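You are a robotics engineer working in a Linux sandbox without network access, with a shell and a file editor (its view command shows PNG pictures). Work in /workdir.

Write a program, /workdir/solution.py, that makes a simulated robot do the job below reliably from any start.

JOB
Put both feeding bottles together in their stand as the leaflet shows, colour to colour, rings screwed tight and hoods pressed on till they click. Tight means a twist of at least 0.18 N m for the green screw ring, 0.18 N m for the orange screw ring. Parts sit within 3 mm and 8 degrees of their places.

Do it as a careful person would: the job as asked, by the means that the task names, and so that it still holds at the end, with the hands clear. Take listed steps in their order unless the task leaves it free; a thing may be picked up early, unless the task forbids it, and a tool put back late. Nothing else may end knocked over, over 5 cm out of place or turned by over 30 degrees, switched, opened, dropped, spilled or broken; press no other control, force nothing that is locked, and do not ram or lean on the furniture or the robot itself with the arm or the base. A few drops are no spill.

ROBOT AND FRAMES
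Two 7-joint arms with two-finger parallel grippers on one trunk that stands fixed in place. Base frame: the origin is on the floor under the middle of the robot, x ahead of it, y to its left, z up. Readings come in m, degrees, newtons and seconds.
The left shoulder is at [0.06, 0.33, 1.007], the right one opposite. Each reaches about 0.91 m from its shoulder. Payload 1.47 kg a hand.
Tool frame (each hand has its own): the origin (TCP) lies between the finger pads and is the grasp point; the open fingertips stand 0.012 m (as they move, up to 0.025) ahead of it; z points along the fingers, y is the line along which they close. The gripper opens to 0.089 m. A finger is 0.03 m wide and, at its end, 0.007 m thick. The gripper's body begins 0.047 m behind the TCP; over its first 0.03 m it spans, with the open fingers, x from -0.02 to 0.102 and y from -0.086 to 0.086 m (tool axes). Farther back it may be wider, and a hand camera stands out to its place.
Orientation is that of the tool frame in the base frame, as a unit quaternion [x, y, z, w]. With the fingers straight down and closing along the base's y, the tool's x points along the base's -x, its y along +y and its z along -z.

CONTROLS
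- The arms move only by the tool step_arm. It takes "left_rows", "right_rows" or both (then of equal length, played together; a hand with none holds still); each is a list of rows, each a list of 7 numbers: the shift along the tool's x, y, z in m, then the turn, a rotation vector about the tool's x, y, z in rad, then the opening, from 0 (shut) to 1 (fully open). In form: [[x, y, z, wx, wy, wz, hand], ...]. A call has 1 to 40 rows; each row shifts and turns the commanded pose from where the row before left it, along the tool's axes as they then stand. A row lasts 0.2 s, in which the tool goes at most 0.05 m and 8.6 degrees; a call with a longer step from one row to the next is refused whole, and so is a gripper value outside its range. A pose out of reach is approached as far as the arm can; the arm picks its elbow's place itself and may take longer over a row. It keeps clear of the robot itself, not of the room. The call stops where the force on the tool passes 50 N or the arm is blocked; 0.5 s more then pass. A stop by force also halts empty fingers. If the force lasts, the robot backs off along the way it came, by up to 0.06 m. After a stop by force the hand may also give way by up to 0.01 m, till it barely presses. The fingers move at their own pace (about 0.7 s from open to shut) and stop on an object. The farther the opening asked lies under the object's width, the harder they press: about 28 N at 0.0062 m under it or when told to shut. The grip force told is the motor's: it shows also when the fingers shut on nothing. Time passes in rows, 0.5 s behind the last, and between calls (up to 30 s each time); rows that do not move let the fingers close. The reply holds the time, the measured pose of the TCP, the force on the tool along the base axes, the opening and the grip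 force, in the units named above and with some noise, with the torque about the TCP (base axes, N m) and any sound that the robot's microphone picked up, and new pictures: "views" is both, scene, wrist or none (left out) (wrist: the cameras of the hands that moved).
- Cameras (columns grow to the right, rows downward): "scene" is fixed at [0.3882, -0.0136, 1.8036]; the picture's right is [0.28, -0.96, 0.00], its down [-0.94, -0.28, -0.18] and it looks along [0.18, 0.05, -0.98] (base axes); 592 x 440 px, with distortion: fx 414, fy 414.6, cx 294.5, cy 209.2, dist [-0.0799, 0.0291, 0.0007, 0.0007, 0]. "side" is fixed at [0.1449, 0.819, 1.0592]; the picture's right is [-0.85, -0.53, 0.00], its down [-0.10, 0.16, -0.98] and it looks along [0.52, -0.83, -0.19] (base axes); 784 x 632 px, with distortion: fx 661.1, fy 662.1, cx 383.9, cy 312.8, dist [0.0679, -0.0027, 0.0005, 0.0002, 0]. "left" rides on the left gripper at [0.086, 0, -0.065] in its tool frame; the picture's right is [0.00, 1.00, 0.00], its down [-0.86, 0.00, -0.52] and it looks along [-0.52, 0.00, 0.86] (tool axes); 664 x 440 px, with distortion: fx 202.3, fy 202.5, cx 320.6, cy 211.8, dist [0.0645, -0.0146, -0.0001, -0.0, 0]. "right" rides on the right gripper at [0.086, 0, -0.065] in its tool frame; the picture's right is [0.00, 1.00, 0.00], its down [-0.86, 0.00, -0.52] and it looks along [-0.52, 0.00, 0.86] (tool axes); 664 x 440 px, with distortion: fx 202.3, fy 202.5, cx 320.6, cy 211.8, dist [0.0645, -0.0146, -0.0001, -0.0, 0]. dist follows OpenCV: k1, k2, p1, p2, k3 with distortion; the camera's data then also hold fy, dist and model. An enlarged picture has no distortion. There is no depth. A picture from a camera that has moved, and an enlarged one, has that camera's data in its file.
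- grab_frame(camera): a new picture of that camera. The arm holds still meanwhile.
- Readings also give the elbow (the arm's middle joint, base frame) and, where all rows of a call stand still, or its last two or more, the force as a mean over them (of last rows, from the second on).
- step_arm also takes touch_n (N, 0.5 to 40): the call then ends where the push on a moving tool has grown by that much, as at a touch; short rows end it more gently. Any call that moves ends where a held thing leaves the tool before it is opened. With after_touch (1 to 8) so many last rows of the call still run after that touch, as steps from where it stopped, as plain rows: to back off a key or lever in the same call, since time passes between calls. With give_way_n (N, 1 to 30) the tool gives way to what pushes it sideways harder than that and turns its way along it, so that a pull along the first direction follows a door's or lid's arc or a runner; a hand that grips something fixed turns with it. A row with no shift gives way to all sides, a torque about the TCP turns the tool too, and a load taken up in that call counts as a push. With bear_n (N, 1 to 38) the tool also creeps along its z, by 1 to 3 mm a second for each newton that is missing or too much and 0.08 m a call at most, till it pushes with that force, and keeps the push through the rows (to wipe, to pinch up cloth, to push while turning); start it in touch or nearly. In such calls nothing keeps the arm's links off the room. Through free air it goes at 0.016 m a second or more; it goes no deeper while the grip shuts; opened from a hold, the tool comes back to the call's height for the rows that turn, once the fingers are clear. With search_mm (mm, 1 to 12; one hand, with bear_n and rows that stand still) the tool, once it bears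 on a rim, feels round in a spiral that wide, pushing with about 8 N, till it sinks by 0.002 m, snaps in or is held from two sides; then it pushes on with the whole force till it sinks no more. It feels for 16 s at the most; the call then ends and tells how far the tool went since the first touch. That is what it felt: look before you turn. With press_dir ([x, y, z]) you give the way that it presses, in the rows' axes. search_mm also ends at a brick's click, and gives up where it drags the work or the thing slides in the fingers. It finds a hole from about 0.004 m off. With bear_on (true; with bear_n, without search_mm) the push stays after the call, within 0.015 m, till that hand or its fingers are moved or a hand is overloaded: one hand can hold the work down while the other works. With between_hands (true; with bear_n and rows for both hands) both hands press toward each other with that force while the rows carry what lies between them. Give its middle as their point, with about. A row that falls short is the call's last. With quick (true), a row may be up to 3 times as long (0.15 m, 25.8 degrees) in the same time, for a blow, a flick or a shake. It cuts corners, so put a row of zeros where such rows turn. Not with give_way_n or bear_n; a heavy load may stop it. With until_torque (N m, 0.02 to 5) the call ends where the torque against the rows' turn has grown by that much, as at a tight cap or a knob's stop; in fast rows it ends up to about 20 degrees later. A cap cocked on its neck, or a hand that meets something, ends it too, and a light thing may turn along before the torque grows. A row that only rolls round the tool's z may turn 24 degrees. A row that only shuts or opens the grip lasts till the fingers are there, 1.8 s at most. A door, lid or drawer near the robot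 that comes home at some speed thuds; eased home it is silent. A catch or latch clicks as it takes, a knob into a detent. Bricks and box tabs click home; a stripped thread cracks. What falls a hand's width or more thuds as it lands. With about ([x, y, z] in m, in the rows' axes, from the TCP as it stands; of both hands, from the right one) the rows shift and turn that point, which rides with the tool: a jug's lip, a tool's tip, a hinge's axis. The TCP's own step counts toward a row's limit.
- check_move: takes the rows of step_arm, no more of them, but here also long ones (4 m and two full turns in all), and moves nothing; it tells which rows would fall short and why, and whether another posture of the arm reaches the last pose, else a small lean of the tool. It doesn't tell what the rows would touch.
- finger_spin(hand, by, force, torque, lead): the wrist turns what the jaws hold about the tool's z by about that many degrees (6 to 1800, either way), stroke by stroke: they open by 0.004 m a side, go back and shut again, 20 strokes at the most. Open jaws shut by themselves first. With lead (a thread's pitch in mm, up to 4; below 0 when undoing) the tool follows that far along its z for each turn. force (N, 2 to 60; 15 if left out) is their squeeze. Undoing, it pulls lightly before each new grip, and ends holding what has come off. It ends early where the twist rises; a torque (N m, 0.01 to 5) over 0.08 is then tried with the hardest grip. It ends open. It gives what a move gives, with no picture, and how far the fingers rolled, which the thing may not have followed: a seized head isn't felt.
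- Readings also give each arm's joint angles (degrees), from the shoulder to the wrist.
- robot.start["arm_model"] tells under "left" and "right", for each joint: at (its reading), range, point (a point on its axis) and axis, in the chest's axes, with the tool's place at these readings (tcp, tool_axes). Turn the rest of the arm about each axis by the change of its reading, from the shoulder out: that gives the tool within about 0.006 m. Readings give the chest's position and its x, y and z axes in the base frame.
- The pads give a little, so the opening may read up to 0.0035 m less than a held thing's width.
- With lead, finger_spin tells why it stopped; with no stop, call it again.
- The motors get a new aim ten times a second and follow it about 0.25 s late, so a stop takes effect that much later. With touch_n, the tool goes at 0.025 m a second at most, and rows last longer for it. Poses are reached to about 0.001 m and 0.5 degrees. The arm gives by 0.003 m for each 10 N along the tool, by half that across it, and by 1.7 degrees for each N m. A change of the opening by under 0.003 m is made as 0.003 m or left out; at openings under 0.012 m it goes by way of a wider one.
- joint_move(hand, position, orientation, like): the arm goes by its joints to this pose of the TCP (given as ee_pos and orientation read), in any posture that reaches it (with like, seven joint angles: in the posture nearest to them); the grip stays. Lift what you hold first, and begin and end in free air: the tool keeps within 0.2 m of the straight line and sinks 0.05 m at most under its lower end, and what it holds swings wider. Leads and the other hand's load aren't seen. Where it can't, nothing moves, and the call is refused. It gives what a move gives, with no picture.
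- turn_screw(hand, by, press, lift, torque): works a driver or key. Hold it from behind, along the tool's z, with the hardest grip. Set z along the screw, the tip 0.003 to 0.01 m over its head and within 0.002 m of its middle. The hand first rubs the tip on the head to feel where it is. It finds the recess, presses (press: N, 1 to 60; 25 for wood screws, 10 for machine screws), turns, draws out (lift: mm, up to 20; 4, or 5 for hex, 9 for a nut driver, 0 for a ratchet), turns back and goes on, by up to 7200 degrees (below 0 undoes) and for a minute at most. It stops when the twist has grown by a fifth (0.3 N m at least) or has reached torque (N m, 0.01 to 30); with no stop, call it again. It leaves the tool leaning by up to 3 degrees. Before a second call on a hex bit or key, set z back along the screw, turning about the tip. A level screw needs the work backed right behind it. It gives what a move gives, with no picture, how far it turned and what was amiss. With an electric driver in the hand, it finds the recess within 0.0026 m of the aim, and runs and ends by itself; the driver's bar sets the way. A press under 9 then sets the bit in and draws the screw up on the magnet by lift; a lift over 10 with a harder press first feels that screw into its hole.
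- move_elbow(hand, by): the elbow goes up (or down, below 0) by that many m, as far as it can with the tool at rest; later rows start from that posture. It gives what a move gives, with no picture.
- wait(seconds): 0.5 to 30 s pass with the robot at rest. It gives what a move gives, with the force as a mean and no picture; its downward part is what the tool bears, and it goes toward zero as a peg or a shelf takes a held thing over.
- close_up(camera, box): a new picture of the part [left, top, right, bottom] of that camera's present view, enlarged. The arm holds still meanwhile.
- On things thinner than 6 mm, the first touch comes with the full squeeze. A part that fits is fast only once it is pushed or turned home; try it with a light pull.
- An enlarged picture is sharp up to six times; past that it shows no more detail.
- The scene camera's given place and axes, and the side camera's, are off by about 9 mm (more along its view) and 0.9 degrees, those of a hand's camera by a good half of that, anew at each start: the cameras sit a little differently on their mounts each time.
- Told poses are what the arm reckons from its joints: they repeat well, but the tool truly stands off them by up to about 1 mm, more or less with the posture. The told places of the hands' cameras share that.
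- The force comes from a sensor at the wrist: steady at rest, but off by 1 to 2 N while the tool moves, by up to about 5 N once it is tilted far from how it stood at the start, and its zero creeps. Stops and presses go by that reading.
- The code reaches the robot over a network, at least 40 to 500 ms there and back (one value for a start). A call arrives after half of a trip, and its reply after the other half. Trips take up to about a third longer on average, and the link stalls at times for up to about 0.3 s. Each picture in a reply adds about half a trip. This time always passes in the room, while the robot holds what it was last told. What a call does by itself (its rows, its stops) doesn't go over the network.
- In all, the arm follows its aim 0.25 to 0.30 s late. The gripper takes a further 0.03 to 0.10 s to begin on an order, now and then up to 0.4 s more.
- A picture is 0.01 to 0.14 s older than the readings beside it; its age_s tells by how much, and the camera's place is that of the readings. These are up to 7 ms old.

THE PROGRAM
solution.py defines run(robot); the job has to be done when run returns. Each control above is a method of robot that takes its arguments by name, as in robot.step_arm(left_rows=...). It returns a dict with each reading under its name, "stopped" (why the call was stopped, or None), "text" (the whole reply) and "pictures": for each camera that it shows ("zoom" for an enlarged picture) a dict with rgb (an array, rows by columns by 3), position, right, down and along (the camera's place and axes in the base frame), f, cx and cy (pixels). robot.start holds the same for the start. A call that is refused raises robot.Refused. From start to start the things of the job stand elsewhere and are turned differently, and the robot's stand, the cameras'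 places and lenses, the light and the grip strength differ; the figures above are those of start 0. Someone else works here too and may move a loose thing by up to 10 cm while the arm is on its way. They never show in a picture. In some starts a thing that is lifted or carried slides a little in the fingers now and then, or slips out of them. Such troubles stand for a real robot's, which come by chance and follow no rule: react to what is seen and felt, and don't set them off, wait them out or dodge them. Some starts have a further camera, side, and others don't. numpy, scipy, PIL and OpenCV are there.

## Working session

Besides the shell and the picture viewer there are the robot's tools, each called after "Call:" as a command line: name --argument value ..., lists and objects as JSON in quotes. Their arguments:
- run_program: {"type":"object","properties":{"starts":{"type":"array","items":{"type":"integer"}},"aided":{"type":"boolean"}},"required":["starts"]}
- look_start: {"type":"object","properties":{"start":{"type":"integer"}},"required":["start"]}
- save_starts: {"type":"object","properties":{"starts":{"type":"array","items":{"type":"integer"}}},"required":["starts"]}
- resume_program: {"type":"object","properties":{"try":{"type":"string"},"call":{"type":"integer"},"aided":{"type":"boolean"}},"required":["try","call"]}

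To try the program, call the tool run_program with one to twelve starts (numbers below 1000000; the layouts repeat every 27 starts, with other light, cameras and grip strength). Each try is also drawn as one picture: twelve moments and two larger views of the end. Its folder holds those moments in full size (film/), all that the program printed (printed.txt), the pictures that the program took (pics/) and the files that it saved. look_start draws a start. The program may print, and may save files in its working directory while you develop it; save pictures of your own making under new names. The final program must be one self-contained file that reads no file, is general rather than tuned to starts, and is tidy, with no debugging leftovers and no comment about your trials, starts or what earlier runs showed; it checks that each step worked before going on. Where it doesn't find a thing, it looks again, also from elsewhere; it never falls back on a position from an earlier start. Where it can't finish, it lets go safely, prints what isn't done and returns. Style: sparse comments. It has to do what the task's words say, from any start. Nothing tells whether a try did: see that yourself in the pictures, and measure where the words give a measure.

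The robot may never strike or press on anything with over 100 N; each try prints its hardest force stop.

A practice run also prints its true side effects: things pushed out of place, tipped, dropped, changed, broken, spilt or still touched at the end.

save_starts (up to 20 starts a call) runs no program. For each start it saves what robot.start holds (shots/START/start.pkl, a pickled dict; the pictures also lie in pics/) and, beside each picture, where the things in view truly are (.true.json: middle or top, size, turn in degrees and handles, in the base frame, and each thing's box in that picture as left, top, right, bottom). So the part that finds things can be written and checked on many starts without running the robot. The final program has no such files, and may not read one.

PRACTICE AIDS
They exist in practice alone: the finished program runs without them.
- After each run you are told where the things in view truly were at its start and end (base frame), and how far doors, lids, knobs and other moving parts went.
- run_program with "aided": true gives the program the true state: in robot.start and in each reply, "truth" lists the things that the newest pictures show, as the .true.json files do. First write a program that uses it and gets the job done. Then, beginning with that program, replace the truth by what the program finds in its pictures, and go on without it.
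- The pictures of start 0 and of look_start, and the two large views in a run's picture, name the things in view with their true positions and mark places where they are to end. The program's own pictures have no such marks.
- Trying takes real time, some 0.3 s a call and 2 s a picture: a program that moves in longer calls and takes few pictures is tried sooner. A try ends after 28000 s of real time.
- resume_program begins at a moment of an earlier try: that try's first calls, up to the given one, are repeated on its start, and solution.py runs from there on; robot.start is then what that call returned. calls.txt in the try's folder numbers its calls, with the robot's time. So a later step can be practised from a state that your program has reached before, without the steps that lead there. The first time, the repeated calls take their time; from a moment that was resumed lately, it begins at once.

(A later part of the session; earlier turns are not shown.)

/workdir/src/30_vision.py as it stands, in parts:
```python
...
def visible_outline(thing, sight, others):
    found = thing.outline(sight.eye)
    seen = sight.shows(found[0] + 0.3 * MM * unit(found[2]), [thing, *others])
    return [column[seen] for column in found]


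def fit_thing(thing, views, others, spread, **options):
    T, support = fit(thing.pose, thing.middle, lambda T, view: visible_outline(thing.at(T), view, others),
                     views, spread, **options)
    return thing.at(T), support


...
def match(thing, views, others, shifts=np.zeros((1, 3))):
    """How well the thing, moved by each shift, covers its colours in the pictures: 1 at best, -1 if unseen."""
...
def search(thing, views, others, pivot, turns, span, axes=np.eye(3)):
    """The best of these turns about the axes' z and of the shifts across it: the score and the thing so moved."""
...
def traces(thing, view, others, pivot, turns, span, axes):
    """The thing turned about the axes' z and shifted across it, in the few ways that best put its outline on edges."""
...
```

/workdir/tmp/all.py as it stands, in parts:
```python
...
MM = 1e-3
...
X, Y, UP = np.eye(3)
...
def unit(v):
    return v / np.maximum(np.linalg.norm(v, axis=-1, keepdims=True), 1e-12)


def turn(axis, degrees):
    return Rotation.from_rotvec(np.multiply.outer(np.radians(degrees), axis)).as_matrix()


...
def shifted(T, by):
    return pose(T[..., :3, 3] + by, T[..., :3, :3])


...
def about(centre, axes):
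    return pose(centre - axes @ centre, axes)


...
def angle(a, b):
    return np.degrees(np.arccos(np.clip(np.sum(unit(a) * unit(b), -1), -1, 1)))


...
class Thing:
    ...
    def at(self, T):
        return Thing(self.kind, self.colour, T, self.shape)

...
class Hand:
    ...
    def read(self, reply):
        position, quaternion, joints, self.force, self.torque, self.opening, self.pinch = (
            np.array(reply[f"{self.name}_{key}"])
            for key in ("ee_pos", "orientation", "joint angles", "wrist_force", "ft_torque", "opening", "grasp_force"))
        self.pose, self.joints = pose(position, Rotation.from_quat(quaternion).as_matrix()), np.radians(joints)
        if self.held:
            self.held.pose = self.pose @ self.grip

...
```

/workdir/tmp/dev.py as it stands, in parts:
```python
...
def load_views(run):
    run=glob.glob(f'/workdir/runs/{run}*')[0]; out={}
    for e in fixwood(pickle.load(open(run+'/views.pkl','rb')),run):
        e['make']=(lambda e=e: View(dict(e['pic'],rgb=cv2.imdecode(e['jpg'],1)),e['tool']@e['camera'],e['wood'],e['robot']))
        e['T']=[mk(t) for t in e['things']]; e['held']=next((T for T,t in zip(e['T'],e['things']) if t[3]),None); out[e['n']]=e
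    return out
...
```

```bash
cd /workdir && cat src/60_rig.py src/70_plan.py
```

```text
# ---------------------------------------------------------------- moving the robot

class Hand:
    def __init__(self, start, name):
        self.name, self.side = name, 1 if name == "left" else -1
        self.arm, self.lens = Arm(start, name), start["pictures"][name]
        self.camera, self.wood = MOUNT, (0, 0)
        self.held = self.grip = self.grasp = self.haven = None
        self.read(start)
        self.aim, self.order = self.pose, FULL_OPENING
        self.aside, self.over_table = self.posture((0.36, 0.45, 1.08), 0), self.posture((0.45, 0.28, 1.03), 0)

    @property
    def parking(self):
        return self.over_table if self.held else self.aside

    def read(self, reply):
        position, quaternion, joints, self.force, self.torque, self.opening, self.pinch = (
            np.array(reply[f"{self.name}_{key}"])
            for key in ("ee_pos", "orientation", "joint angles", "wrist_force", "ft_torque", "opening", "grasp_force"))
        self.pose, self.joints = pose(position, Rotation.from_quat(quaternion).as_matrix()), np.radians(joints)
        if self.held:
            self.held.pose = self.pose @ self.grip

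    def posture(self, position, tilt):
        """Joint angles for a place on the hand's own side, with the camera outward."""
        return self.arm.postures(pose(np.multiply(position, (1, self.side, 1)), tool_axes(180, -tilt))[None])[0][0]

    def grips(self, grasp):
        """Whether the fingers have stopped on something of the grasp's width."""
        return self.pinch > 0.8 and max(grasp.width - 0.007, 0.003) < self.opening < grasp.width + 0.003

    def load(self, radius):
        return with_radii(apply(self.grip, self.held.shape.cloud), radius) if self.held else np.zeros((0, 4))

    def spheres(self):
        """The gripper and its load, in the tool frame."""
        return np.vstack([hand_spheres(self.opening), self.load(2 * MM)])

    def body(self, q):
        return np.vstack([carried(self.arm.forward(q), self.spheres()), self.arm.spheres(q)])


class Rig:
    def __init__(self, robot, scene):
        self.robot, self.scene, self.sounds = robot, scene, []
        self.hands = [Hand(robot.start, name) for name in HANDS]
        self.setbacks, self.random = 0, np.random.default_rng(0)

    def chance(self, shape):
        return self.random.normal(0, 3 * self.setbacks, shape)

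    def other(self, hand):
        return self.hands[hand is self.hands[0]]

    def call(self, control, **arguments):
        try:
            reply = getattr(self.robot, control)(**arguments)
        except self.robot.Refused as refusal:
            raise Trouble(f"{control} was refused: {refusal}") from None
        for hand in self.hands:
            if f"{hand.name}_ee_pos" in reply:
                hand.read(reply)
        self.sounds.append(str(reply.get("heard")))
        return reply

    def play(self, hand, path, **options):
        """Lead the tool through the poses, one a row; tells why it stopped early, if it did."""
        rows, aim = [], hand.aim
        for goal in path:
            # The robot takes four decimals, so each row makes up for the rounding of the last.
            step = inverse(aim) @ goal
            row = np.round([*step[:3, 3], *Rotation.from_matrix(step[:3, :3]).as_rotvec()], 4)
            aim = aim @ pose(row[:3], Rotation.from_rotvec(row[3:]).as_matrix())
            rows.append([*row.tolist(), min(hand.order / FULL_OPENING, 1)])
        for first in range(0, len(rows), 40):
            stopped = self.call("step_arm", **{f"{hand.name}_rows": rows[first:first + 40]}, **options)["stopped"]
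            if stopped:
                hand.aim = hand.pose
                if "left the tool" in stopped:
                    raise Trouble(stopped)
                return stopped
        hand.aim = aim
        return None

    def slide(self, hand, goal, step=0.03, **options):
        """Move the tool straight through free air."""
        stopped = self.play(hand, line(hand.aim, goal, step), **options)
        if stopped or np.linalg.norm((hand.pose - goal)[:3, 3]) > 5 * MM:
            hand.aim = hand.pose
            raise Trouble(stopped or f"the {hand.name} hand fell short")
        hand.aim = between(goal, hand.pose, 3)[0]

    def lower(self, hand, goal, slowly, stir=0):
        """Go down toward the goal, the last stretch slowly and in circles of this radius; tells whether it met something."""
        above = shifted(goal, UP * min(slowly, (hand.aim - goal)[2, 3] + stir))
        last = line(above, goal, MM / 3 if stir else MM)
        last = shifted(last, stir * turn(UP, 45 * np.arange(len(last)))[:, 0])
        return bool(self.play(hand, np.concatenate([line(hand.aim, above, 4 * MM), last]), touch_n=3.5))

    def jaws(self, hand, width):
        hand.order = width
        self.play(hand, [hand.aim] * 2)

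    def clearance(self, hand, q):
        """How clear the arm, its gripper and its load are of everything else at these joint angles."""
        tool, links = carried(hand.arm.forward(q), hand.spheres()), hand.arm.spheres(q)[..., 3:, :]
        every, other = np.concatenate([tool, links], -2), self.other(hand)
        return np.min([self.scene.room(every, [hand.held]), 2 * headroom(every),
                       apart(every, np.vstack([other.body(other.joints), TRUNK])) - 0.01], 0)

    def route(self, hand, goal):
        """Joint angles to pass through on a clear way to the goal."""
        ends = np.array([hand.joints, goal])
        tools, snug = hand.arm.forward(ends), self.clearance(hand, ends)

        @functools.cache
        def clear(a, b):
            q = np.linspace(nodes[a], nodes[b], 3 + int(np.abs(nodes[b] - nodes[a]).sum() / 0.05))
            way = np.linalg.norm(hand.arm.forward(q)[:, None, :3, 3] - tools[:, :3, 3], axis=-1)
            return np.all(self.clearance(hand, q) > np.minimum(0.025, (snug - MM + 0.15 * (way - 0.01)).min(1)))

        nodes, detours = [*ends, hand.parking, hand.posture((0.45, 0.2, 1.15), 0)], []
        for q, tool in zip(ends, tools):
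            inward = unit((hand.arm.shoulder - tool[:3, 3]) * (1, 1, 0))
            offsets = lattice((0, 0.04, 0.12), [0], (0.04, 0.1, 0.2), 0)[:, :3] @ np.array([inward, Y, UP])
            raised, reached = hand.arm.solve(shifted(tool, offsets), q, 10, posture=False)
            detours.append([()] + [(len(nodes) + k,) for k in range(reached.sum())])
            nodes += list(raised[reached])
        ways = [(0, *leave, *via, *arrive, 1) for leave, arrive in itertools.product(*detours) for via in ((), (2,), (3,))]
        for way in sorted(ways, key=lambda way: 0.3 * len(way) + np.abs(np.diff([nodes[k] for k in way], axis=0)).sum()):
            if all(clear(a, b) for a, b in zip(way, way[1:])):
                return [q for a, b in zip(way, way[1:]) for q in np.linspace(
                    nodes[a], nodes[b], 2 + int(np.abs(nodes[b] - nodes[a])[:6].max() / 1.3))[1:]]
        raise Trouble(f"the {hand.name} hand has no clear way")

    def travel(self, hand, goal):
        for q in self.route(hand, goal):
            self.swing(hand, q)
        self.call("wait", seconds=0.5)

    def swing(self, hand, q, splits=2):
        """Go straight through joint space; where the robot will not, in two halves."""
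        T = hand.arm.forward(q)
        try:
            stopped = self.call("joint_move", hand=hand.name, position=T[:3, 3].tolist(), like=np.degrees(q).tolist(),
                                orientation=Rotation.from_matrix(T[:3, :3]).as_quat().tolist())["stopped"]
        except Trouble:
            if not splits:
                raise
            for goal in ((hand.joints + q) / 2, q):
                self.swing(hand, goal, splits - 1)
            return
        hand.aim = hand.pose if stopped else T
        if stopped:
            raise Trouble(stopped)

    def park(self, hand):
        if np.linalg.norm((hand.arm.forward(hand.parking) - hand.pose)[:3, 3]) > 0.02:
            self.travel(hand, hand.parking)

    def blinds(self, hand, tool):
        """The spheres of the robot that may hide things from the hand's camera."""
        other = self.other(hand)
        return np.vstack([carried(tool, hand_spheres(hand.opening)[:-4]), carried(other.pose, hand_spheres(other.opening))])

    def sight(self, hand, tool):
        return Sight(hand.lens, tool @ hand.camera, self.blinds(hand, tool))

    def picture(self, hand, box):
        return self.call("close_up", camera=hand.name, box=[int(side) for side in box])["pictures"]["zoom"]

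    def view(self, hand, box):
        picture = self.picture(hand, box)
        axes = Rotation.from_matrix(np.column_stack([picture[key] for key in ("right", "down", "along")]))
        hand.pose = pose(picture["position"], axes.as_matrix()) @ inverse(MOUNT)
        if hand.held:
            hand.held.pose = hand.pose @ hand.grip
        return View(picture, hand.pose @ hand.camera, hand.wood, self.blinds(hand, hand.pose))

    def look(self, hand, things, margin=0.012):
        """An enlarged picture of the things."""
        sight = self.sight(hand, hand.pose)
        points = np.vstack([thing.cloud for thing in things])
        uv = np.clip(sight.project(points[:, None] + margin * np.vstack([sight.axes.T[:2], -sight.axes.T[:2]])), 0, sight.size)
        low, high = uv.min((0, 1)), uv.max((0, 1))
        half = sight.size / 2 * max(1 / 6, *(high - low) / sight.size)
        middle = np.clip((low + high) / 2, half, sight.size - half)
        return self.view(hand, [*middle - half, *middle + half])

    def calibrate(self, hand):
        """Find how the camera truly sits on the gripper."""
        for place in ((0.68, 0.14, 1.08), (0.62, 0.05, 1.08), (0.58, 0.2, 1.1)):
            self.travel(hand, hand.posture(place, 45))
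            pictures, widths = [], []
            for width in (0.3 * FULL_OPENING, FULL_OPENING):
                self.jaws(hand, width)
                pictures.append(self.picture(hand, [170, 225, 470, 424]))
                widths.append(hand.opening)
            camera, support = calibrate(pictures, widths)
            if support > 0.85:
                return camera
        raise Trouble(f"the {hand.name} camera does not show the fingers clearly")


# ---------------------------------------------------------------- choosing grasps

PAD, PLAY, RISE, LIFT, STRADDLE = 0.0153, 0.01, 0.13, 0.08, 0.045
WRISTS = (0, -100, 100)
ROLLS = pose(axes=turn(UP, np.arange(0, -360, -15)))
# A grasp: the width that is gripped, the opening to ask for, the tool's poses on the part (roll, variant), their costs.
Grasp = collections.namedtuple("Grasp", "width order grips costs", defaults=[0])
Plan = collections.namedtuple("Plan", "cost hand grasp grip joints slant", defaults=[False])


def grip_poses(width, floor, tilts, inset=1):
    """Tool poses on a part, tilted from its axis (camera up), with the pads' lowest corner at the floor's height."""
    tilts = np.asarray(tilts, float)
    axes, side = tool_axes(0, -tilts), np.sign(tilts)
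    corner = np.column_stack([-side * PAD, 0 * side, np.full(len(side), fingertip(width))])
    inward = np.column_stack([side * np.interp(abs(tilts), (0, 30), (PAD, 0.006)), 0 * side,
                              -np.interp(abs(tilts), (45, 90), (0.004, 0.012))])
    offset = axes @ corner[..., None] + inset * (axes @ inward[..., None]) * np.array([[1], [1], [0]])
    return ROLLS[:, None] @ pose(floor * UP - offset[..., 0], axes)


def grasp_of(width, order, floors, tilts=range(-45, 91, 15), **options):
    grips = np.concatenate([grip_poses(width, floor, tilts, **options) for floor in floors], 1)
    return Grasp(width, order, grips, np.tile(0.2 * np.maximum(-np.array(tilts), 0), len(floors)))


def pinch_of(width, order, levels, depth, cost=0):
    """Tool poses with the fingertips by this depth past the part's axis, at these levels."""
    variants = list(itertools.product(levels, range(-165, 181, 15), (-0.011, 0, 0.011)))
    grips = [pose(level * UP, tool_axes(0, tilt)) @ pose((side, 0, depth - fingertip(width))) for level, tilt, side in variants]
    return Grasp(width, order, ROLLS[:, None] @ np.array(grips), np.array([cost + 400 * abs(side) for *_, side in variants]))


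def by_knob(tilts):
    """Tilted by about 53 degrees, the camera sees a vent tube end-on, and cannot tell how it hangs."""
    grasp = grasp_of(0.021, 0.01, [0.064], tilts)
    return grasp._replace(costs=grasp.costs + 25 * ramp(np.abs(tilts - 53), 30, 15))


GRASPS = {"bottle": grasp_of(0.054, 0.046, [0.056]),
          "vent tube": by_knob(np.arange(-90, 91, 10)),
          "teat": grasp_of(0.031, 0.024, [0.0045]),
          "screw ring": grasp_of(0.0546, 0.046, [0.0025]),
          "hood": grasp_of(0.0548, 0.0485, [0.004])}
# Grasps that serve only to fetch a part out of a corner, or to turn it over.
FETCHING = {"bottle": [pinch_of(0.054, 0.046, (0.03, 0.06), 0.012, 10)],
            "vent tube": [pinch_of(0.008, 0, (0.012, 0.022, 0.032), 0.004), pinch_of(0.041, 0.033, [0.0605], 0.006),
                          pinch_of(0.008, 0, (0.008, 0.013, 0.018, 0.025), 0.0015, 10)],
            "teat": [pinch_of(0.031, 0.024, [0.009], 0.006, 10)],
            "screw ring": [pinch_of(0.0546, 0.046, [0.006], 0.007, 10)],
            "hood": [pinch_of(0.0548, 0.0485, (0.006, 0.02), 0.01, 10)]}
HOLDING = grasp_of(0.054, 0.044, (0.039, 0.047), (55, 65, 75, 85))
SCREWING = grasp_of(0.0546, 0.046, [SEATS["screw ring"] - 0.002], (-30, -20, -10, 0, 10, 20, 30, 45, 60))
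PRESSING = grasp_of(0.013, 0.013, [SEATS["hood"] + SHAPES["hood"].height], range(0, 46, 15), inset=0)


def squeeze(room):
    return np.where(room < 1.5 * MM, np.inf, 40 * ramp(room, 12 * MM, 2 * MM) ** 2)


def backed_off(tools, distances, slant=False):
    """Poses on the way to the tool poses. It leads straight down, but at its end so that the fingers straddle the part."""
    y, z = tools[..., :3, 1], tools[..., :3, 2]
    way, near = -z if slant else unit(UP - y[..., 2:] * y), np.minimum(distances, STRADDLE)
    return shifted(tools, np.multiply.outer(near, way - UP) + np.multiply.outer(distances, UP + 0 * way))


def posture_cost(rig, hand, q, but):
    arm, links = hand.arm, hand.arm.spheres(q)[..., 3:, :]
    room = np.min([rig.scene.room(links, but), headroom(links), apart(links, TRUNK)], 0)
    return (squeeze(room / 2) + 25 * ramp(arm.slack(q), 25, 0) ** 2 + 25 * ramp(np.degrees(q[..., 3]), 55, 25) ** 2
            + np.abs(q[..., [2, 4, 6]]) @ (2, 1, 1))


def rate(rig, hand, tools, width, rise, but, target=None, slant=False):
    """The cost of coming down into each tool pose, and the joint angles from which that way begins."""
    shape, tools, arm = tools.shape[:-2], tools.reshape(-1, 4, 4), hand.arm
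    lean = angle(tools[:, :3, 2], -UP)
    usable = (lean < 100) & (np.abs(tools[:, 2, 1]) < 0.8) & (arm.stretch(tools) < 0.645)
    cost, joints = np.where(usable, 0.15 * lean, np.inf), np.zeros((len(tools), 7))
    live = np.flatnonzero(np.isfinite(cost))
    if len(live):
        shut = carried(tools[live], hand_spheres(width))
        swept = carried(backed_off(tools[live], rise * np.linspace(0, 1, 9) ** 1.7, slant), hand_spheres(width + PLAY))
        room = np.minimum(rig.scene.room(swept, but, 12 * MM).min(0), rig.scene.room(shut, but, 12 * MM))
        cost[live] += squeeze(room) + squeeze(3 * np.minimum(headroom(shut), headroom(swept[0])))
        if target:
            grazed = (gap_to([target], swept[..., :3], swept[..., 3] + MM) - swept[..., 3]).min((0, 2)) < 0.5 * MM
            cost[live[grazed]] = np.inf
    live = np.flatnonzero(np.isfinite(cost))
    if len(live):
        way = backed_off(tools[live], rise * np.linspace(1, 0, 4), slant)
        tops, reached = arm.postures(way[0], WRISTS)
        path, good = arm.follow(tops, np.tile(way, (1, len(WRISTS), 1, 1)))
        strain = np.where(reached & good, posture_cost(rig, hand, path, but).max(0), np.inf).reshape(len(WRISTS), -1)
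        cost[live] += strain.min(0)
        joints[live] = tops.reshape(len(WRISTS), -1, 7)[strain.argmin(0), np.arange(len(live))]
    return cost.reshape(shape), joints.reshape(*shape, 7)


def cheapest(rig, hand, grasp, grips, cost, joints):
    """The plan of least cost; after a setback chance has a say, so that the next try differs."""
    choice = np.unravel_index(np.argmin(cost + rig.chance(cost.shape)), cost.shape)
    return Plan(cost[choice], hand, grasp, grips[choice], joints[choice])


def best(plans):
    return min(plans, key=lambda plan: plan.cost)


def plan_pick(rig, hand, part, grasp, stack=None, slant=False):
    """How to take the part; if a stack is given, so that the same hand can seat it there."""
    cost, joints = rate(rig, hand, part.pose @ grasp.grips, grasp.width, RISE, [part], part, slant)
    usable = np.isfinite(cost).any(0)
    if stack and usable.any():
        tools = seat_pose(part, stack) @ grasp.grips[:, usable]
        cost[:, usable] += rate(rig, hand, tools, grasp.width, LIFT, [part, stack])[0].min(0)
    return cheapest(rig, hand, grasp, grasp.grips, cost + grasp.costs + 5 * slant, joints)._replace(slant=slant)


def plan_transfer(rig, part, stack):
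    return best(plan_pick(rig, hand, part, GRASPS[part.kind], stack) for hand in rig.hands)


def plan_fetch(rig, part):
    return best(plan_pick(rig, hand, part, grasp, slant=slant) for hand in rig.hands for slant in (False, True)
                for grasp in [GRASPS[part.kind], *FETCHING[part.kind]])


def plan_lift(rig, hand):
    """Two shifts of the tool that bring the part just gripped out from among its neighbours."""
    firsts = np.vstack([STRADDLE * UP, *(turn(UP, range(0, 360, 30)) @ way for way in ((0.03, 0, 0.035), (0.05, 0, 0.018)))])
    lasts = np.column_stack([firsts[:, :2], np.full(len(firsts), 0.1)])
    tools = shifted(hand.aim, np.concatenate([np.linspace(0 * firsts, firsts, 8)[1:], np.linspace(firsts, lasts, 5)[1:]]))
    room = rig.scene.room(carried(tools, hand.spheres()), [hand.held], 8 * MM)
    reached = hand.arm.follow(np.tile(hand.joints, (len(firsts), 1)), tools[[3, 6, -1]])[1]
    choice = np.argmin(np.sum(np.maximum(5 * MM - room, 0), 0) + 0.1 * np.hypot(*firsts.T[:2]) + ~reached)
    return firsts[choice], lasts[choice]


def landing(hand, places):
    """The tool poses that set the held part down in these places, or just above them where the fingers stand out."""
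    tools = places @ inverse(hand.grip)
    fall = np.clip(3 * MM - headroom(carried(tools, hand_spheres(hand.grasp.width))), 0, 6 * MM)
    return shifted(tools, fall[..., None] * UP)


def plan_put(rig, hand, stack):
    """A free place on the table for the part in the hand, from which it is easily brought to the stack."""
    part, scene, options = hand.held, rig.scene, []
    spots = GRID[::4, ::4].reshape(-1, 3)
    bounds = ConvexHull(scene.area).equations
    spots = spots[(spots[:, :2] @ bounds[:, :2].T + bounds[:, 2]).max(1) < -0.01]
    room = np.minimum(scene.room(with_radii(spots[:, None] + 0.015 * UP, 0), [part], 0.09), 0.09)
    wish = np.linalg.norm(spots[:, :2] - (0.5, part.foot[1] / 3), axis=1) - 6 * room + rig.chance(len(spots)) / 100
    present = part.pose
    while len(options) < 9 and np.isfinite(wish).any():
        spot = spots[wish.argmin()]
        wish[np.linalg.norm(spots - spot, axis=1) < 0.07] = np.inf
        for way in resting_ways(part.shape):
            if way[2, 2] > -0.5:
                places = pose(spot - TABLE * UP) @ ROLLS[:, None] @ way @ (ROLLS if way[2, 2] < 0.99 else ROLLS[:1])
                cost, joints = rate(rig, hand, landing(hand, places), hand.grasp.width, RISE, [part])
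                cost += squeeze(scene.room(with_radii(apply(places[:, :1], part.shape.cloud), 0.01), [part]))
                for roll in np.argsort(cost.min(1))[:12:4]:
                    plan = cheapest(rig, hand, hand.grasp, places[roll], cost[roll], joints[roll])
                    if np.isfinite(plan.cost):
                        part.pose = plan.grip
                        options.append(plan._replace(cost=plan.cost + min(plan_transfer(rig, part, stack).cost, 200)))
                        part.pose = present
    if not options:
        raise Trouble(f"there is no place to put the {part} down")
    return best(options)


def plan_hold(rig, stack):
    """A side grasp on the bottle for one hand, and a stroke round the ring for the other that keeps clear of it."""
    holds, grips = HOLDING.grips, SCREWING.grips
    found = np.inf, None, None, 0
    for holder in rig.hands:
        screwer = rig.other(holder)
        hold_cost, hold_joints = rate(rig, holder, stack.pose @ holds, HOLDING.width, RISE + 0.02, [stack])
        tools = shifted(stack.pose @ grips, -THREAD * UP)
        cost, joints = rate(rig, screwer, tools, SCREWING.width, RISE, [stack])
        for steps in (6, 4, 2):
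            strokes = np.array([np.roll(tools, -k, 0) for k in range(steps + 1)])
            stroke_cost = np.max([np.roll(cost, -k, 0) for k in range(steps + 1)], 0) + 8 * (6 - steps)
            live = np.isfinite(stroke_cost)
            if not live.any():
                continue
            way = np.concatenate([backed_off(strokes[0, live], RISE * np.array([2, 1]) / 3), strokes[:, live]])
            path, good = screwer.arm.follow(joints[live], way)
            stroke_cost = np.where(good, stroke_cost[live] + posture_cost(rig, screwer, path, [stack]).max(0) / 2, np.inf)
            jaws, links = carried(way, hand_spheres(SCREWING.width + PLAY)), screwer.arm.spheres(path)
            for flat in np.argsort(hold_cost, None):
                hold = np.unravel_index(flat, hold_cost.shape)
                worth = np.flatnonzero(hold_cost[hold] + stroke_cost < found[0])
                if len(worth):
                    tool = stack.pose @ holds[hold]
                    q = holder.arm.solve(tool[None], hold_joints[hold], 10, posture=False)[0][0]
                    fingers, arm = carried(tool, hand_spheres(HOLDING.width)), holder.arm.spheres(q)
                    room = np.min([apart(jaws[:, worth], fingers), apart(jaws[:, worth], arm) / 3,
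                                   apart(links[:, worth], np.vstack([fingers, arm])) / 4], (0, 1))
                    total = hold_cost[hold] + stroke_cost[worth] + squeeze(room) + rig.chance(room.shape)
                    if total.min() < found[0]:
                        k = worth[total.argmin()]
                        found = (total.min(), Plan(hold_cost[hold], holder, HOLDING, holds[hold], hold_joints[hold]),
                                 Plan(stroke_cost[k], screwer, SCREWING, grips[live][k], joints[live][k]), 15 * steps)
    if found[1] is None:
        raise Trouble(f"the two hands find no room at the {stack}")
    return found[1:]
```

```bash
cd /workdir && cat tmp/t35.py; cat tmp/dev.py; cat tmp/k.py; cat tmp/ed.py; cat dev/99_debug.py
```

```text
# in-hand estimator on saved views, against the truth
exec(open('/workdir/tmp/cal.py').read())
import types
CRE=1; K=float(sys.argv[1]); src=open('/workdir/src/20_shapes.py').read()
if CRE<1:
    import textwrap; a=src.index('    def outline(self, eye):'); b=src.index('class Blocks')
    code=textwrap.dedent(src[a:b]).replace("edge, side = faces[0] != faces[1], before + normal","edge, side = (faces[0] != faces[1]) | (faces[0] & (before @ normal < np.cos(np.radians(%f)))), before + normal"%(CRE*100)); exec(code); Lathe.outline=outline
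rng=np.random.default_rng(0); R=collections.defaultdict(list)
for run in sorted(glob.glob('/workdir/runs/025*')):
  for e in load_views(run.split('/')[-1]).values():
    t=e['held']
    if not t or e['pic']['f']<420: continue
    name={'bottle':t.colour+' feeding bottle','teat':'teat','vent tube':'vent tube'}.get(t.kind,str(t)); C=[x for x in e['truth'] if x['name']==name]
    if not C: continue
    x=min(C,key=lambda x:np.linalg.norm(x['centre']-t.middle))
    if x['tilt']>4 or np.linalg.norm(x['centre']-t.middle)>.02 or (t.kind!='vent tube' and rng.random()>.4): continue
    v=e['make'](); T=e['tool']; true=np.array(x['centre']); others=[o for o in e['T'] if o is not t]
    P=shifted(t.pose,true-t.middle); P=shifted(about(T[:3,3],turn(T[:3,1],rng.normal(0,3*K)))@P,T[:3,:3]@(rng.normal(0,1.5*MM*K,3)*(1,0,1)))
    t.pose=P; hand=types.SimpleNamespace(grips=lambda g:True,grasp=GRASPS[t.kind],held=t,pose=T,opening=e['opening']); job=Job.__new__(Job); job.scene=types.SimpleNamespace(things=lambda *b:others)
    _f=fit_thing; S=[]
    def fit_thing(*a,**k):
        r=_f(*a,**k); S.append(r[1]); return r
    try: job.feel(hand,v); err=np.linalg.norm(t.middle-true)/MM
    except Trouble: err=99
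    fit_thing=_f
    if err>4: print(run[-3:],e['n'],t,'%.1f'%err,max(S),len(visible_outline(t,v,others)[0]))
    tilt=angle(T[:3,2],-t.axis)*np.sign(T[:3,0]@t.axis); R[t.kind+(' endon' if t.kind=='vent tube' and tilt>30 else '')].append((err,max(S),abs(angle(t.axis,UP)-x['tilt'])))
for k,a in R.items(): a=np.array(a); print(CRE,k,len(a),'err',np.percentile(a[:,0],(50,90,100)),'sup',np.percentile(a[:,1],(0,10,50)),'tilt',np.percentile(a[:,2],(50,90,100)))
import glob,pickle,time,sys,os
os.environ.setdefault('OMP_NUM_THREADS','1'); os.environ.setdefault('OPENBLAS_NUM_THREADS','1')
exec(compile(''.join(open(f).read() for f in sorted(glob.glob('/workdir/src/*.py'))),'/workdir/tmp/all.py','exec'))
open('/workdir/tmp/all.py','w').write(''.join(open(f).read() for f in sorted(glob.glob('/workdir/src/*.py'))))
cv2.setNumThreads(1)
np.set_printoptions(precision=2,suppress=True,linewidth=200)
def truth_things(tr):
    out=[]
    for t in tr:
        n=t['name']; c=np.array(t['centre']); f=np.r_[c[:2],t['foot_top_z'][0]]; col=n.split()[0]
        if 'feeding' in n: out.append(Thing('bottle',col,pose(f)))
        elif 'screw ring' in n: out.append(Thing('screw ring',col,pose(f)))
        elif 'hood' in n: out.append(Thing('hood',col,pose(f)))
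        elif n=='teat': out.append(Thing('teat','tan',pose(f)))
        elif n=='vent tube': out.append(Thing('vent tube','blue',pose(c-UP*.0375)))
        elif n=='drip rack': out.append(Thing('rack','white',pose(f,turn(UP,t['yaw']))))
        elif n=='bottle stand':
            R=turn(UP,t['yaw']); out+=[Thing('socket','green',pose(f-.046*R[:,0])),Thing('socket','orange',pose(f+.046*R[:,0])),Thing('plate','white',pose(f,R))]
    return out
def alltruth(log,st):
    seen={}
    for tr in [st['truth']]+[e['truth'] for e in log]:
        for t in tr or []: seen[(t['name'],tuple(np.round(t['centre'],2)))]=t
    return list(seen.values())
def load_survey(s):
    log,st=pickle.load(open(f'/workdir/runs/019_start{s}/survey.pkl','rb')); views=[]; cal={}
    for h in HANDS:
        E=[e for e in log if e['tag']=='fingers' and e['hand']==h]
        M,sup=calibrate([e['pic'] for e in E],[e['opening'] for e in E])
        im=E[0]['pic']['rgb'][:300].astype('f4'); wood=np.median(chroma(im)[im.max(-1)>70],0); cal[h]=(M,sup,wood)
        for e in log:
            if e['tag']=='survey' and e['hand']==h:
                c=e['pic']; T=pose(c['position'],Rotation.from_matrix(np.column_stack([c['right'],c['down'],c['along']])).as_matrix())@inverse(MOUNT)
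                S=hand_spheres(e['opening'])[:-4]; views.append(View(c,T@M,wood,np.c_[apply(T,S[:,:3]),S[:,3]])); views[-1].hand=h
    return views,truth_things(alltruth(log,st)),cal,st
def draw(view,things,im=None,col=(0,0,255),k=1):
    im=cv2.resize(view.image[...,::-1].astype('u1'),None,fx=k,fy=k) if im is None else im
    for t in things:
        if isinstance(t.shape,Blocks):
            for m,h in zip(t.shape.middles,t.shape.halves):
                C=view.project(apply(t.pose,m+h*lattice((-1,1),(-1,1),(-1,1),0)[:,:3]))*k
                if np.abs(C).max()<5000:
                    for a in range(8):
                        for b in (1,2,4):
                            if a&b: cv2.line(im,tuple(C[a].astype(int).tolist()),tuple(C[a^b].astype(int).tolist()),(255,0,0),1)
            continue
        p,_,sd,_=t.outline(view.eye); p=p[view.shows(p+.3*MM*unit(sd),things)]
        for u in np.rint((view.project(p)+.5)*k-.5).astype(int): im[max(0,u[1]):u[1]+k,max(0,u[0]):u[0]+k]=col
    return im
def mk(t): return Thing(*t[:3],shape=Pile(*[Thing(*l) for l in t[4]]) if t[0]=='stack' else None)
def fixwood(E,run):
    if int(run.split('/runs/')[1][:3])<25:
        for h in HANDS:
            e=min((e for e in E[:12] if e['hand']==h and e['tool'][2,3]>1.04),key=lambda e:np.linalg.norm(e['tool'][:2,3]-(.46,0)))
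            w=wood_colour(View(dict(e['pic'],rgb=cv2.imdecode(e['jpg'],1)),e['tool']@e['camera']))
            for e in E:
                if e['hand']==h: e['wood']=w
        for e in E: e['things']=[(t+([],))[:5] for t in e['things'] if t[0]!='socket']
    return E
def load_views(run):
    run=glob.glob(f'/workdir/runs/{run}*')[0]; out={}
    for e in fixwood(pickle.load(open(run+'/views.pkl','rb')),run):
        e['make']=(lambda e=e: View(dict(e['pic'],rgb=cv2.imdecode(e['jpg'],1)),e['tool']@e['camera'],e['wood'],e['robot']))
        e['T']=[mk(t) for t in e['things']]; e['held']=next((T for T,t in zip(e['T'],e['things']) if t[3]),None); out[e['n']]=e
    return out
def montage(ims,cols=3,w=640):
    ims=[cv2.resize(i,(w,int(w*440/664)),interpolation=cv2.INTER_AREA) for i in ims]
    while len(ims)%cols: ims.append(ims[0]*0)
    cv2.imwrite('/workdir/tmp/a.png',np.vstack([np.hstack(ims[i:i+cols]) for i in range(0,len(ims),cols)]))
# k.py RUN a b : log with only the last fit of each picture
import subprocess,sys,re
L=subprocess.run(['python','/workdir/tmp/l.py',*sys.argv[1:]],capture_output=True,text=True).stdout.split('\n')
for l,n in zip(L,L[1:]+['']):
    if ' fit ' in l and l.split(' sup')[0]==n.split(' sup')[0]: continue
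    if re.match(r'\d+ [lr] \d',l) and 'TOUCH' not in l and 'stopped' not in l and 'heard' not in l: continue
    print(re.sub(r' Tz \S+| q\[.*\]','',l)[:125])
def sub(f,*pairs):
    s=open(f).read()
    for a,b in pairs:
        assert s.count(a)==1,(f,a,s.count(a)); s=s.replace(a,b)
    open(f,'w').write(s)
def span(f,a,b,new):
    s=open(f).read(); i=s.index(a); j=s.index(b,i) if b else len(s); open(f,'w').write(s[:i]+new+s[j:])


# ================= development hooks =================
import pickle, time, traceback
np.set_printoptions(precision=1, suppress=True, linewidth=220)
DBG = dict(n=0, truth={}, views=[], depth=0, t0=time.time(), last=None)
def _log(*a): print(f"{DBG['n']:3d}", ' ' * DBG['depth'] + ' '.join(str(x) for x in a))
def _true(thing):
    name = {'bottle': thing.colour + ' feeding bottle', 'teat': 'teat', 'vent tube': 'vent tube', 'stack': 'bottle stand', 'rack': 'drip rack', 'plate': 'bottle stand'}.get(thing.kind, str(thing))
    C = [t for t in DBG['last'] or [] if t['name'] == name]
    if not C or thing.pose is None: return ''
    def mid(t):
        c = np.array(t['centre'])
        return c + turn(UP, t['yaw'])[:, 0] * (-.046 if thing.colour == 'green' else .046) + UP * (thing.middle[2] - c[2]) if thing.kind == 'stack' else c
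    t = min(C, key=lambda t: np.linalg.norm(mid(t) - thing.middle))
    return f"err {(thing.middle - mid(t)) / MM} tilt {angle(thing.axis, UP):.1f}/{t['tilt']}"
_call = Rig.call
def call(self, control, **a):
    DBG['n'] += 1
    try: r = _call(self, control, **a)
    except Trouble as e:
        _log('REFUSED', control, str(e)[:300])
        if 'like' in a:
            h = self.hands[HANDS.index(a['hand'])]; P = h.arm.forward(np.linspace(h.joints, np.radians(a['like']), 21))[:, :3, 3]
            _log('   from', np.degrees(h.joints).round(), 'to', np.round(a['like']), 'dev %.0f sink %.0f' % (np.linalg.norm(P - np.linspace(P[0], P[-1], 21), axis=1).max() / MM, (min(P[0, 2], P[-1, 2]) - P[:, 2].min()) / MM))
        raise
    if r.get('truth'): DBG['last'] = r['truth']
    name = a.get('hand') or next((k[:-5] for k in a if k.endswith('_rows')), None)
    if name:
        h = self.hands[HANDS.index(name)]
        extra = [l[:110] for l in r['text'].split('\n') if l and not l.startswith(('left_', 'right_', 'chest', 'clock', 'left joints', 'right joints', 'stopped:'))]
        _log('.', control[:5], name[0], len(a.get(name + '_rows', [])) or '', np.round(h.pose[:3, 3] / MM, 1), 'F', h.force, 'Tz %.2f op %.1f' % (h.torque[2], h.opening / MM), r[name + '_grasp_force'],
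             'dq %.0f' % np.abs(np.degrees(h.joints) - a['like']).max() if 'like' in a else '', extra or '')
    return r
Rig.call = call
_play = Rig.play
def play(self, hand, path, **o):
    r = _play(self, hand, path, **o)
    if not r and len(path) > 2: _log('  miss', (hand.pose - path[-1])[:3, 3] / MM, '%.2f' % np.degrees(Rotation.from_matrix(hand.pose[:3, :3].T @ path[-1][:3, :3]).magnitude()))
    return r
Rig.play = play
_view, _picture = Rig.view, Rig.picture
def picture(self, hand, box):
    DBG['pic'] = _picture(self, hand, box); return DBG['pic']
def view(self, hand, box):
    v = _view(self, hand, box); p = DBG['pic']
    DBG['views'].append(dict(n=DBG['n'], hand=hand.name, pic={k: p[k] for k in p if k != 'rgb'}, jpg=cv2.imencode('.jpg', p['rgb'], [cv2.IMWRITE_JPEG_QUALITY, 95, cv2.IMWRITE_JPEG_SAMPLING_FACTOR, cv2.IMWRITE_JPEG_SAMPLING_FACTOR_444])[1], tool=hand.pose, camera=hand.camera, wood=hand.wood, robot=v.robot, opening=hand.opening,
                             things=[(t.kind, t.colour, t.pose.copy(), t is hand.held, [(l.kind, l.colour, l.pose) for l in getattr(t.shape, 'layers', [])]) for t in self.scene.things()], truth=DBG['last']))
    return v
Rig.view, Rig.picture = view, picture
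_fit_thing = fit_thing
def fit_thing(thing, views, others, spread, **o):
    f, s = _fit_thing(thing, views, others, spread, **o)
    if len(views) == 1 and DBG.get('in') != 'survey': _log('fit', thing, 'sup %.2f' % s, 'n', len(visible_outline(f, views[0], others)[0]), 'mv', (f.middle - thing.middle) / MM, '%.1f' % angle(f.axis, thing.axis), _true(f))
    return f, s
_rating = rating
def rating(score, support, views):
    r = _rating(score, support, views)
    if DBG.get('in') == 'inspect': _log('rating %.2f score %.2f' % (r, score))
    return r
def _wrap(cls, name):
    f = getattr(cls, name)
    def g(self, *a, **k):
        def d(x):
            if isinstance(x, Plan): return '%s tilt %.0f cost %.0f w%.0f q%s' % (x.hand.name + ' slant' * x.slant, angle(x.grip[:3, 2], -UP) * np.sign(x.grip[2, 0] + 1e-9), x.cost, x.grasp.width / MM, np.degrees(x.joints).round().astype(int).tolist())
            return x.name if isinstance(x, Hand) else str(x) if isinstance(x, (Thing, str)) else ''
        _log('>', name, *map(d, a)); DBG['depth'] += 1; old = DBG.get('in'); DBG['in'] = name
        try:
            r = f(self, *a, **k)
            if name == 'survey':
                for t in self.scene.things(): _log(t, np.round(t.middle / MM), _true(t))
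            return r
        except Trouble as e:
            if not getattr(e, 'told', 0): _log('!! TROUBLE', str(e)[:200]); e.told = 1; DBG.setdefault('troubles', []).append(f"{DBG['n']}:{str(e)[:70]}")
            raise
        finally: DBG['depth'] -= 1; DBG['in'] = old
    setattr(cls, name, g)
for _n in [n for n in 'survey pick put_down relocate seat add reach tighten press recover inspect gauge flip clear_way make_room'.split() if hasattr(Job, n)]: _wrap(Job, _n)
_run = run
def run(robot):
    try: _run(robot)
    except Exception: print(traceback.format_exc()[-1500:])
    pickle.dump(DBG['views'], open('views.pkl', 'wb'))
    print(' ' * 4000, '\nEND calls', DBG['n'], 'real %.0f cpu %.0f' % (time.time() - DBG['t0'], time.process_time()), DBG.get('troubles'))
```

```bash
cd /workdir && cp solution.py tmp/sol025.py && awk '/def feel/,/def vantage/' tmp/sol025.py; cat tmp/cal.py; cat tmp/s.py; cat tmp/v.py; cat tmp/m.py
```

```text
    def feel(self, hand, view):
        """Find how the part sits in the fingers, where it can only slide and swing between the pads."""
        if not hand.grips(hand.grasp):
            raise Trouble(f"the {hand.held} has slipped out")
        axes, others = hand.pose[:3, :3] @ turn(X, -90), self.scene.things(hand.held)
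        squash = min(1, hand.opening / hand.grasp.width) if hand.held.kind == "teat" else 1
        part = hand.held.at(about(hand.held.middle, axes @ np.diag([1, 1, squash]) @ axes.T) @ hand.held.pose)

        def evidence(trial, support):
            return len(visible_outline(trial, view, others)[0]) * (support - 0.45) - 0.15 * angle(trial.axis, part.axis)

        found, support = fit_thing(part, [view], others, (0.5, 0.5, 0.3, 0.3, 0.3, 1), axes=axes, spans=(1, 0.6))
        pivot = hand.pose[:3, 3] + 0.015 * hand.pose[:3, 2]
        for swing, enough in ((0, 0.9), (32, 0.75), (96, 0.6)):
            if support < enough:
                trial = part
                for turns, span in ((range(-swing, swing + 1, 8), 0.02), ((-4, 0, 4), 0.005)) if swing else ():
                    trial = search(trial, [view], others, pivot, turns, span, axes)[1]
                trial, more = fit_thing(trial, [view], others, (3, 3, 0.5, 0.3, 0.3, 8), axes=axes)
                if evidence(trial, more) > evidence(found, support) + 3 + swing / 20:
                    found, support = trial, more
        if support < 0.45:
            raise Trouble(f"the {part} is not seen in the fingers")
        hand.held.pose = found.pose @ inverse(part.pose) @ hand.held.pose
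        hand.grip = inverse(hand.pose) @ hand.held.pose

    def vantage(self, hand, joints, stack):
# cal.py KIND : joint fit of a profile to close views
exec(open('/workdir/tmp/dev.py').read())
def allviews():
    for run in sorted(glob.glob('/workdir/runs/02[245]_*/views.pkl'))+sorted(glob.glob('/workdir/runs/0[3-9]*/views.pkl')):
        for e in fixwood(pickle.load(open(run,'rb')),run):
            e['run']=run.split('/')[-2]; e['things']=[(t+([],))[:5] for t in e['things'] if t[0]!='socket']
            e['make']=(lambda e=e: View(dict(e['pic'],rgb=cv2.imdecode(e['jpg'],1)),e['tool']@e['camera'],e['wood'],e['robot']))
            e['T']=[mk(t) for t in e['things']]; e['held']=next((T for T,t in zip(e['T'],e['things']) if t[3]),None); yield e
def gather(kind,maxd=.2):
    out=[]
    for e in allviews():
        cam=e['tool']@e['camera']
        for t in e['T']:
            if t.kind==kind and np.linalg.norm(t.middle-cam[:3,3])<maxd and e['pic']['f']>450 and not(kind=='teat' and t is e['held']):
                v=e['make']()
                if not v.frames(t.middle[None])[0]: continue
                o=[x for x in e['T'] if x is not t and np.linalg.norm(x.middle-t.middle)<.2]
                f,s=fit_thing(t,[v],o,(2,2,2,4,4,4)); n=len(visible_outline(f,v,o)[0])
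                if s>.5 and n>50 and np.linalg.norm(f.middle-t.middle)<.005: v.paints={k:p.astype('f4') for k,p in v.paints.items() if k in(t.colour,'white')}; out.append([f,v,o,s,e['run'][-2:]+':%d'%e['n'],t is e['held']])
    return out
def joint(D,prof,ties,rounds=5,usepaint=False):
    """ties: list of (name, [(vertex, coord)...], prior sd mm)"""
    prof=[list(p) for p in prof]; P0=[prof[t[1][0][0]][t[1][0][1]] for t in ties]
    for it,span in enumerate((1.5,1,1,.7,.6,.6)[:rounds]):
        sh=Lathe(*map(tuple,prof)); H=np.diag([t[2]**-2. for t in ties])/MM**2; cur=np.array([prof[t[1][0][0]][t[1][0][1]] for t in ties]); g=-H@((cur-P0)*MM); sup=[]
        for d in D:
            t,v,o=d[:3]; t.shape=sh; t,s=fit_thing(t,[v],o,(1,1,1,2,2,2),spans=(span,.6)); d[0]=t; d[3]=s; sup.append(s)
            p,tg,sd,pa=visible_outline(t,v,o); n=unit(np.cross(tg,p-v.eye)); n*=np.where(np.sum(n*sd,1)<0,-1,1)[:,None]
            off,tr,px=v.edges(p,n,pa if usepaint else None,span*MM); L=t.local(p); rz=np.c_[np.hypot(*L.T[:2]),L[:,2]]
            of=rz[:,None]-sh.starts; sr=np.clip((of*sh.steps).sum(-1)/(sh.steps**2).sum(-1),0,1); k=np.linalg.norm(of-sr[...,None]*sh.steps,axis=-1).argmin(1); a=sr[np.arange(len(k)),k]
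            W=np.zeros((len(k),len(prof))); W[np.arange(len(k)),k]=1-a; W[np.arange(len(k)),(k+1)%len(prof)]+=a
            rad=unit(L*(1,1,0))@t.pose[:3,:3].T; c=[(n*rad).sum(1),n@t.axis]
            Js=np.column_stack([sum(W[:,i]*c[j] for i,j in tie[1]) for tie in ties]); Jp=np.c_[n,np.cross(p-t.middle,n)]
            noise=.4*px+.1*MM; w=tr/(1+(off/np.maximum(.6*span*MM,noise))**2)**2/(2*noise)**2
            A=Jp.T@(w[:,None]*Jp)+np.diag(np.r_[[1e6]*3,[800]*3]); B=Js.T@(w[:,None]*Jp); Ai=np.linalg.inv(A)
            H+=Js.T@(w[:,None]*Js)-B@Ai@B.T; g+=Js.T@(w*off)-B@Ai@(Jp.T@(w*off))
        st=np.linalg.solve(H,g)/MM
        for tie,s in zip(ties,st):
            for i,j in tie[1]: prof[i][j]+=s
        print('sup %.2f'%np.mean(sup),' '.join('%s %.1f'%(t[0],prof[t[1][0][0]][t[1][0][1]]) for t in ties),flush=True)
    print('sd',np.sqrt(np.diag(np.linalg.inv(H)))/MM); return prof
# s.py RUN n:kind ... : fit a thing in a view and colour outline points by support
exec(open('/workdir/tmp/dev.py').read())
def supported(t,v,others,span=.6*MM):
    p,tg,sd,pa=visible_outline(t,v,others); n=unit(np.cross(tg,p-v.eye)); n*=np.where(np.sum(n*sd,1)<0,-1,1)[:,None]
    off,tr,px=v.edges(p,n,pa,span); ok=(np.abs(off)<3*(.4*px+.1*MM))
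    return p,ok&(tr>.03),pa
if __name__=='__main__':
  ims=[]
  for a in sys.argv[1:]:
    run,n,kind=a.split(':'); E=load_views(run if '_' in run else '*_start'+run); e=E[min(E,key=lambda k:abs(k-int(n)))]; v=e['make']()
    t=e['held'] if kind=='held' else min((t for t in e['T'] if t.kind.startswith(kind)),key=lambda t:angle(t.middle-v.eye,v.axes[:,2])); o=[x for x in e['T'] if x is not t]
    t,s=fit_thing(t,[v],o,(1,1,1,1,1,1)); p,ok,pa=supported(t,v,o); im=cv2.imdecode(e['jpg'],1)[...,::-1].copy()
    for u,k in zip(np.rint(v.project(p)).astype(int),ok): cv2.circle(im,u.tolist(),2,(255,255,0) if k else (0,0,255),-1)
    cv2.putText(im,'%s %.2f'%(a,ok.mean()),(5,20),0,.7,(0,255,255),2); ims.append(im)
  montage(ims,3 if len(ims)!=4 else 2)
# v.py RUN n1 n2 ... : pictures with the believed outlines (before the fit)
exec(open('/workdir/tmp/dev.py').read())
E=load_views(sys.argv[1]); ims=[]
for n in map(int,sys.argv[2:]):
    e=E[min(E,key=lambda k:abs(k-n))]; v=e['make'](); im=cv2.imdecode(e['jpg'],1)[...,::-1].copy()
    T=[t for t in e['T'] if v.frames(t.middle[None])[0] or np.linalg.norm(t.middle-e['tool'][:3,3])<.2]
    im=draw(v,T,im); cv2.putText(im,str(e['n']),(5,20),0,.7,(0,255,255),2); ims.append(im)
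montage(ims,3 if len(ims)!=4 else 2)
# m.py RUN [k] : redo the k-th survey of a run offline and draw the map
exec(open('/workdir/tmp/world.py').read())
def surveys(run):
    E=load_views(run); S=[e for e in E.values() if abs(e['pic']['f']-202.3*664/440)<25 and e['tool'][2,3]>1.04]
    return [S[i:i+12] for i in range(0,len(S),12)]
def redo(S):
    sc=Scene(); old=list(S[-1]['T'])
    for t in [sc.rack,*sc.loose,*sc.stacks]:
        p=next((p for p in old if str(p)==str(t)),None)
        if p: old.remove(p); t.pose,t.shape=p.pose,p.shape
    if sc.stacks[0].pose is not None:
        for st in sc.stacks:
            for l in st.shape.layers[1:]: sc.loose.remove(next(t for t in sc.loose if t.pose is None and str(t)==str(l)))
    V=[e['make']() for e in S]; sc.update(V); sc.H=clutter_heights(V,sc.things()); return sc,V
if __name__=='__main__':
    ims=[]
    for a in sys.argv[1:]:
        run,k=(a+':0').split(':')[:2]; S=surveys('*_start'+run)[int(k)]; t0=time.time(); sc,V=redo(S); print(a,S[0]['n'],'%.0fs'%(time.time()-t0),[str(t) for t in sc.missing()])
        ims.append(topmap(sc,(.66,0),(.4,.65),900))
    grid(ims,2)
```

```bash
cd /workdir && cat > tmp/t36.py <<'EOF'
# collect candidate features of the in-hand fit
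exec(open('/workdir/tmp/cal.py').read())
K=float(sys.argv[1]); rng=np.random.default_rng(int(K)); out=[]
for run in sorted(glob.glob('/workdir/runs/025*')):
  for e in load_views(run.split('/')[-1]).values():
    t=e['held']
    if not t or e['pic']['f']<420: continue
    name={'bottle':t.colour+' feeding bottle','teat':'teat','vent tube':'vent tube'}.get(t.kind,str(t)); C=[x for x in e['truth'] if x['name']==name]
    if not C: continue
    x=min(C,key=lambda x:np.linalg.norm(x['centre']-t.middle))
    if x['tilt']>4 or np.linalg.norm(x['centre']-t.middle)>.02 or (t.kind not in('vent tube','teat') and rng.random()>.35): continue
    if t.kind=='teat' and e['opening']>.0265: continue
    view=e['make'](); T=e['tool']; true=np.array(x['centre']); others=[o for o in e['T'] if o is not t]
    P=shifted(t.pose,true-t.middle); 
    if angle(t.axis,UP)>3:
        ax=np.cross(t.axis,UP); P=about(true,turn(unit(ax),angle(t.axis,UP)))@P
    P=shifted(about(T[:3,3],turn(T[:3,1],rng.normal(0,3*K)))@P,T[:3,:3]@(rng.normal(0,1.5*MM*K,3)*(1,0,1)))
    t.pose=P; axes=T[:3,:3]@turn(X,-90); squash=min(1,e['opening']/.031) if t.kind=='teat' else 1
    part=t.at(about(t.middle,axes@np.diag([1,1,squash])@axes.T)@t.pose); pivot=T[:3,3]+.015*T[:3,2]
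    def feat(trial,src,spread=(1,1,.4,.3,.3,2),spans=(1.2,.8,.6)):
        trial,s=fit_thing(trial,[view],others,spread,axes=axes,spans=spans)
        return (src,len(visible_outline(trial,view,others)[0]),s,match(trial,[view],others)[0],np.linalg.norm(trial.middle-part.middle)/MM,angle(unit(trial.axis),unit(part.axis)),np.linalg.norm(trial.middle-true)/MM,angle(unit(trial.axis),UP))
    F=[feat(part,0),feat(part,1,(3,3,.5,.3,.3,8),(3,2,1,.6))]
    F+=[feat(c,2) for c in traces(part,view,others,pivot,range(-12,13,3),.007,axes)]
    F+=[feat(c,3) for c in traces(part,view,others,pivot,range(-48,49,3),.024,axes)]
    trial=part
    for turns,span in ((range(-32,33,8),.02),((-4,0,4),.005)): trial=search(trial,[view],others,pivot,turns,span,axes)[1]
    F.append(feat(trial,4,(3,3,.5,.3,.3,8),(3,2,1,.6)))
    tilt=angle(T[:3,2],-t.axis)*np.sign(T[:3,0]@t.axis)
    out.append((run[-3:],e['n'],t.kind+(' endon' if t.kind=='vent tube' and tilt>30 else ''),tilt,np.array(F)))
pickle.dump(out,open(f'/workdir/tmp/feat{int(K)}.pkl','wb')); print(len(out))
EOF
(time python tmp/t36.py 1) 2>&1 | tail -5 & (python tmp/t36.py 4 2>&1 | tail -3); wait
```

```text
152

real	4m39.619s
user	4m32.919s
sys	0m1.515s
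160
```

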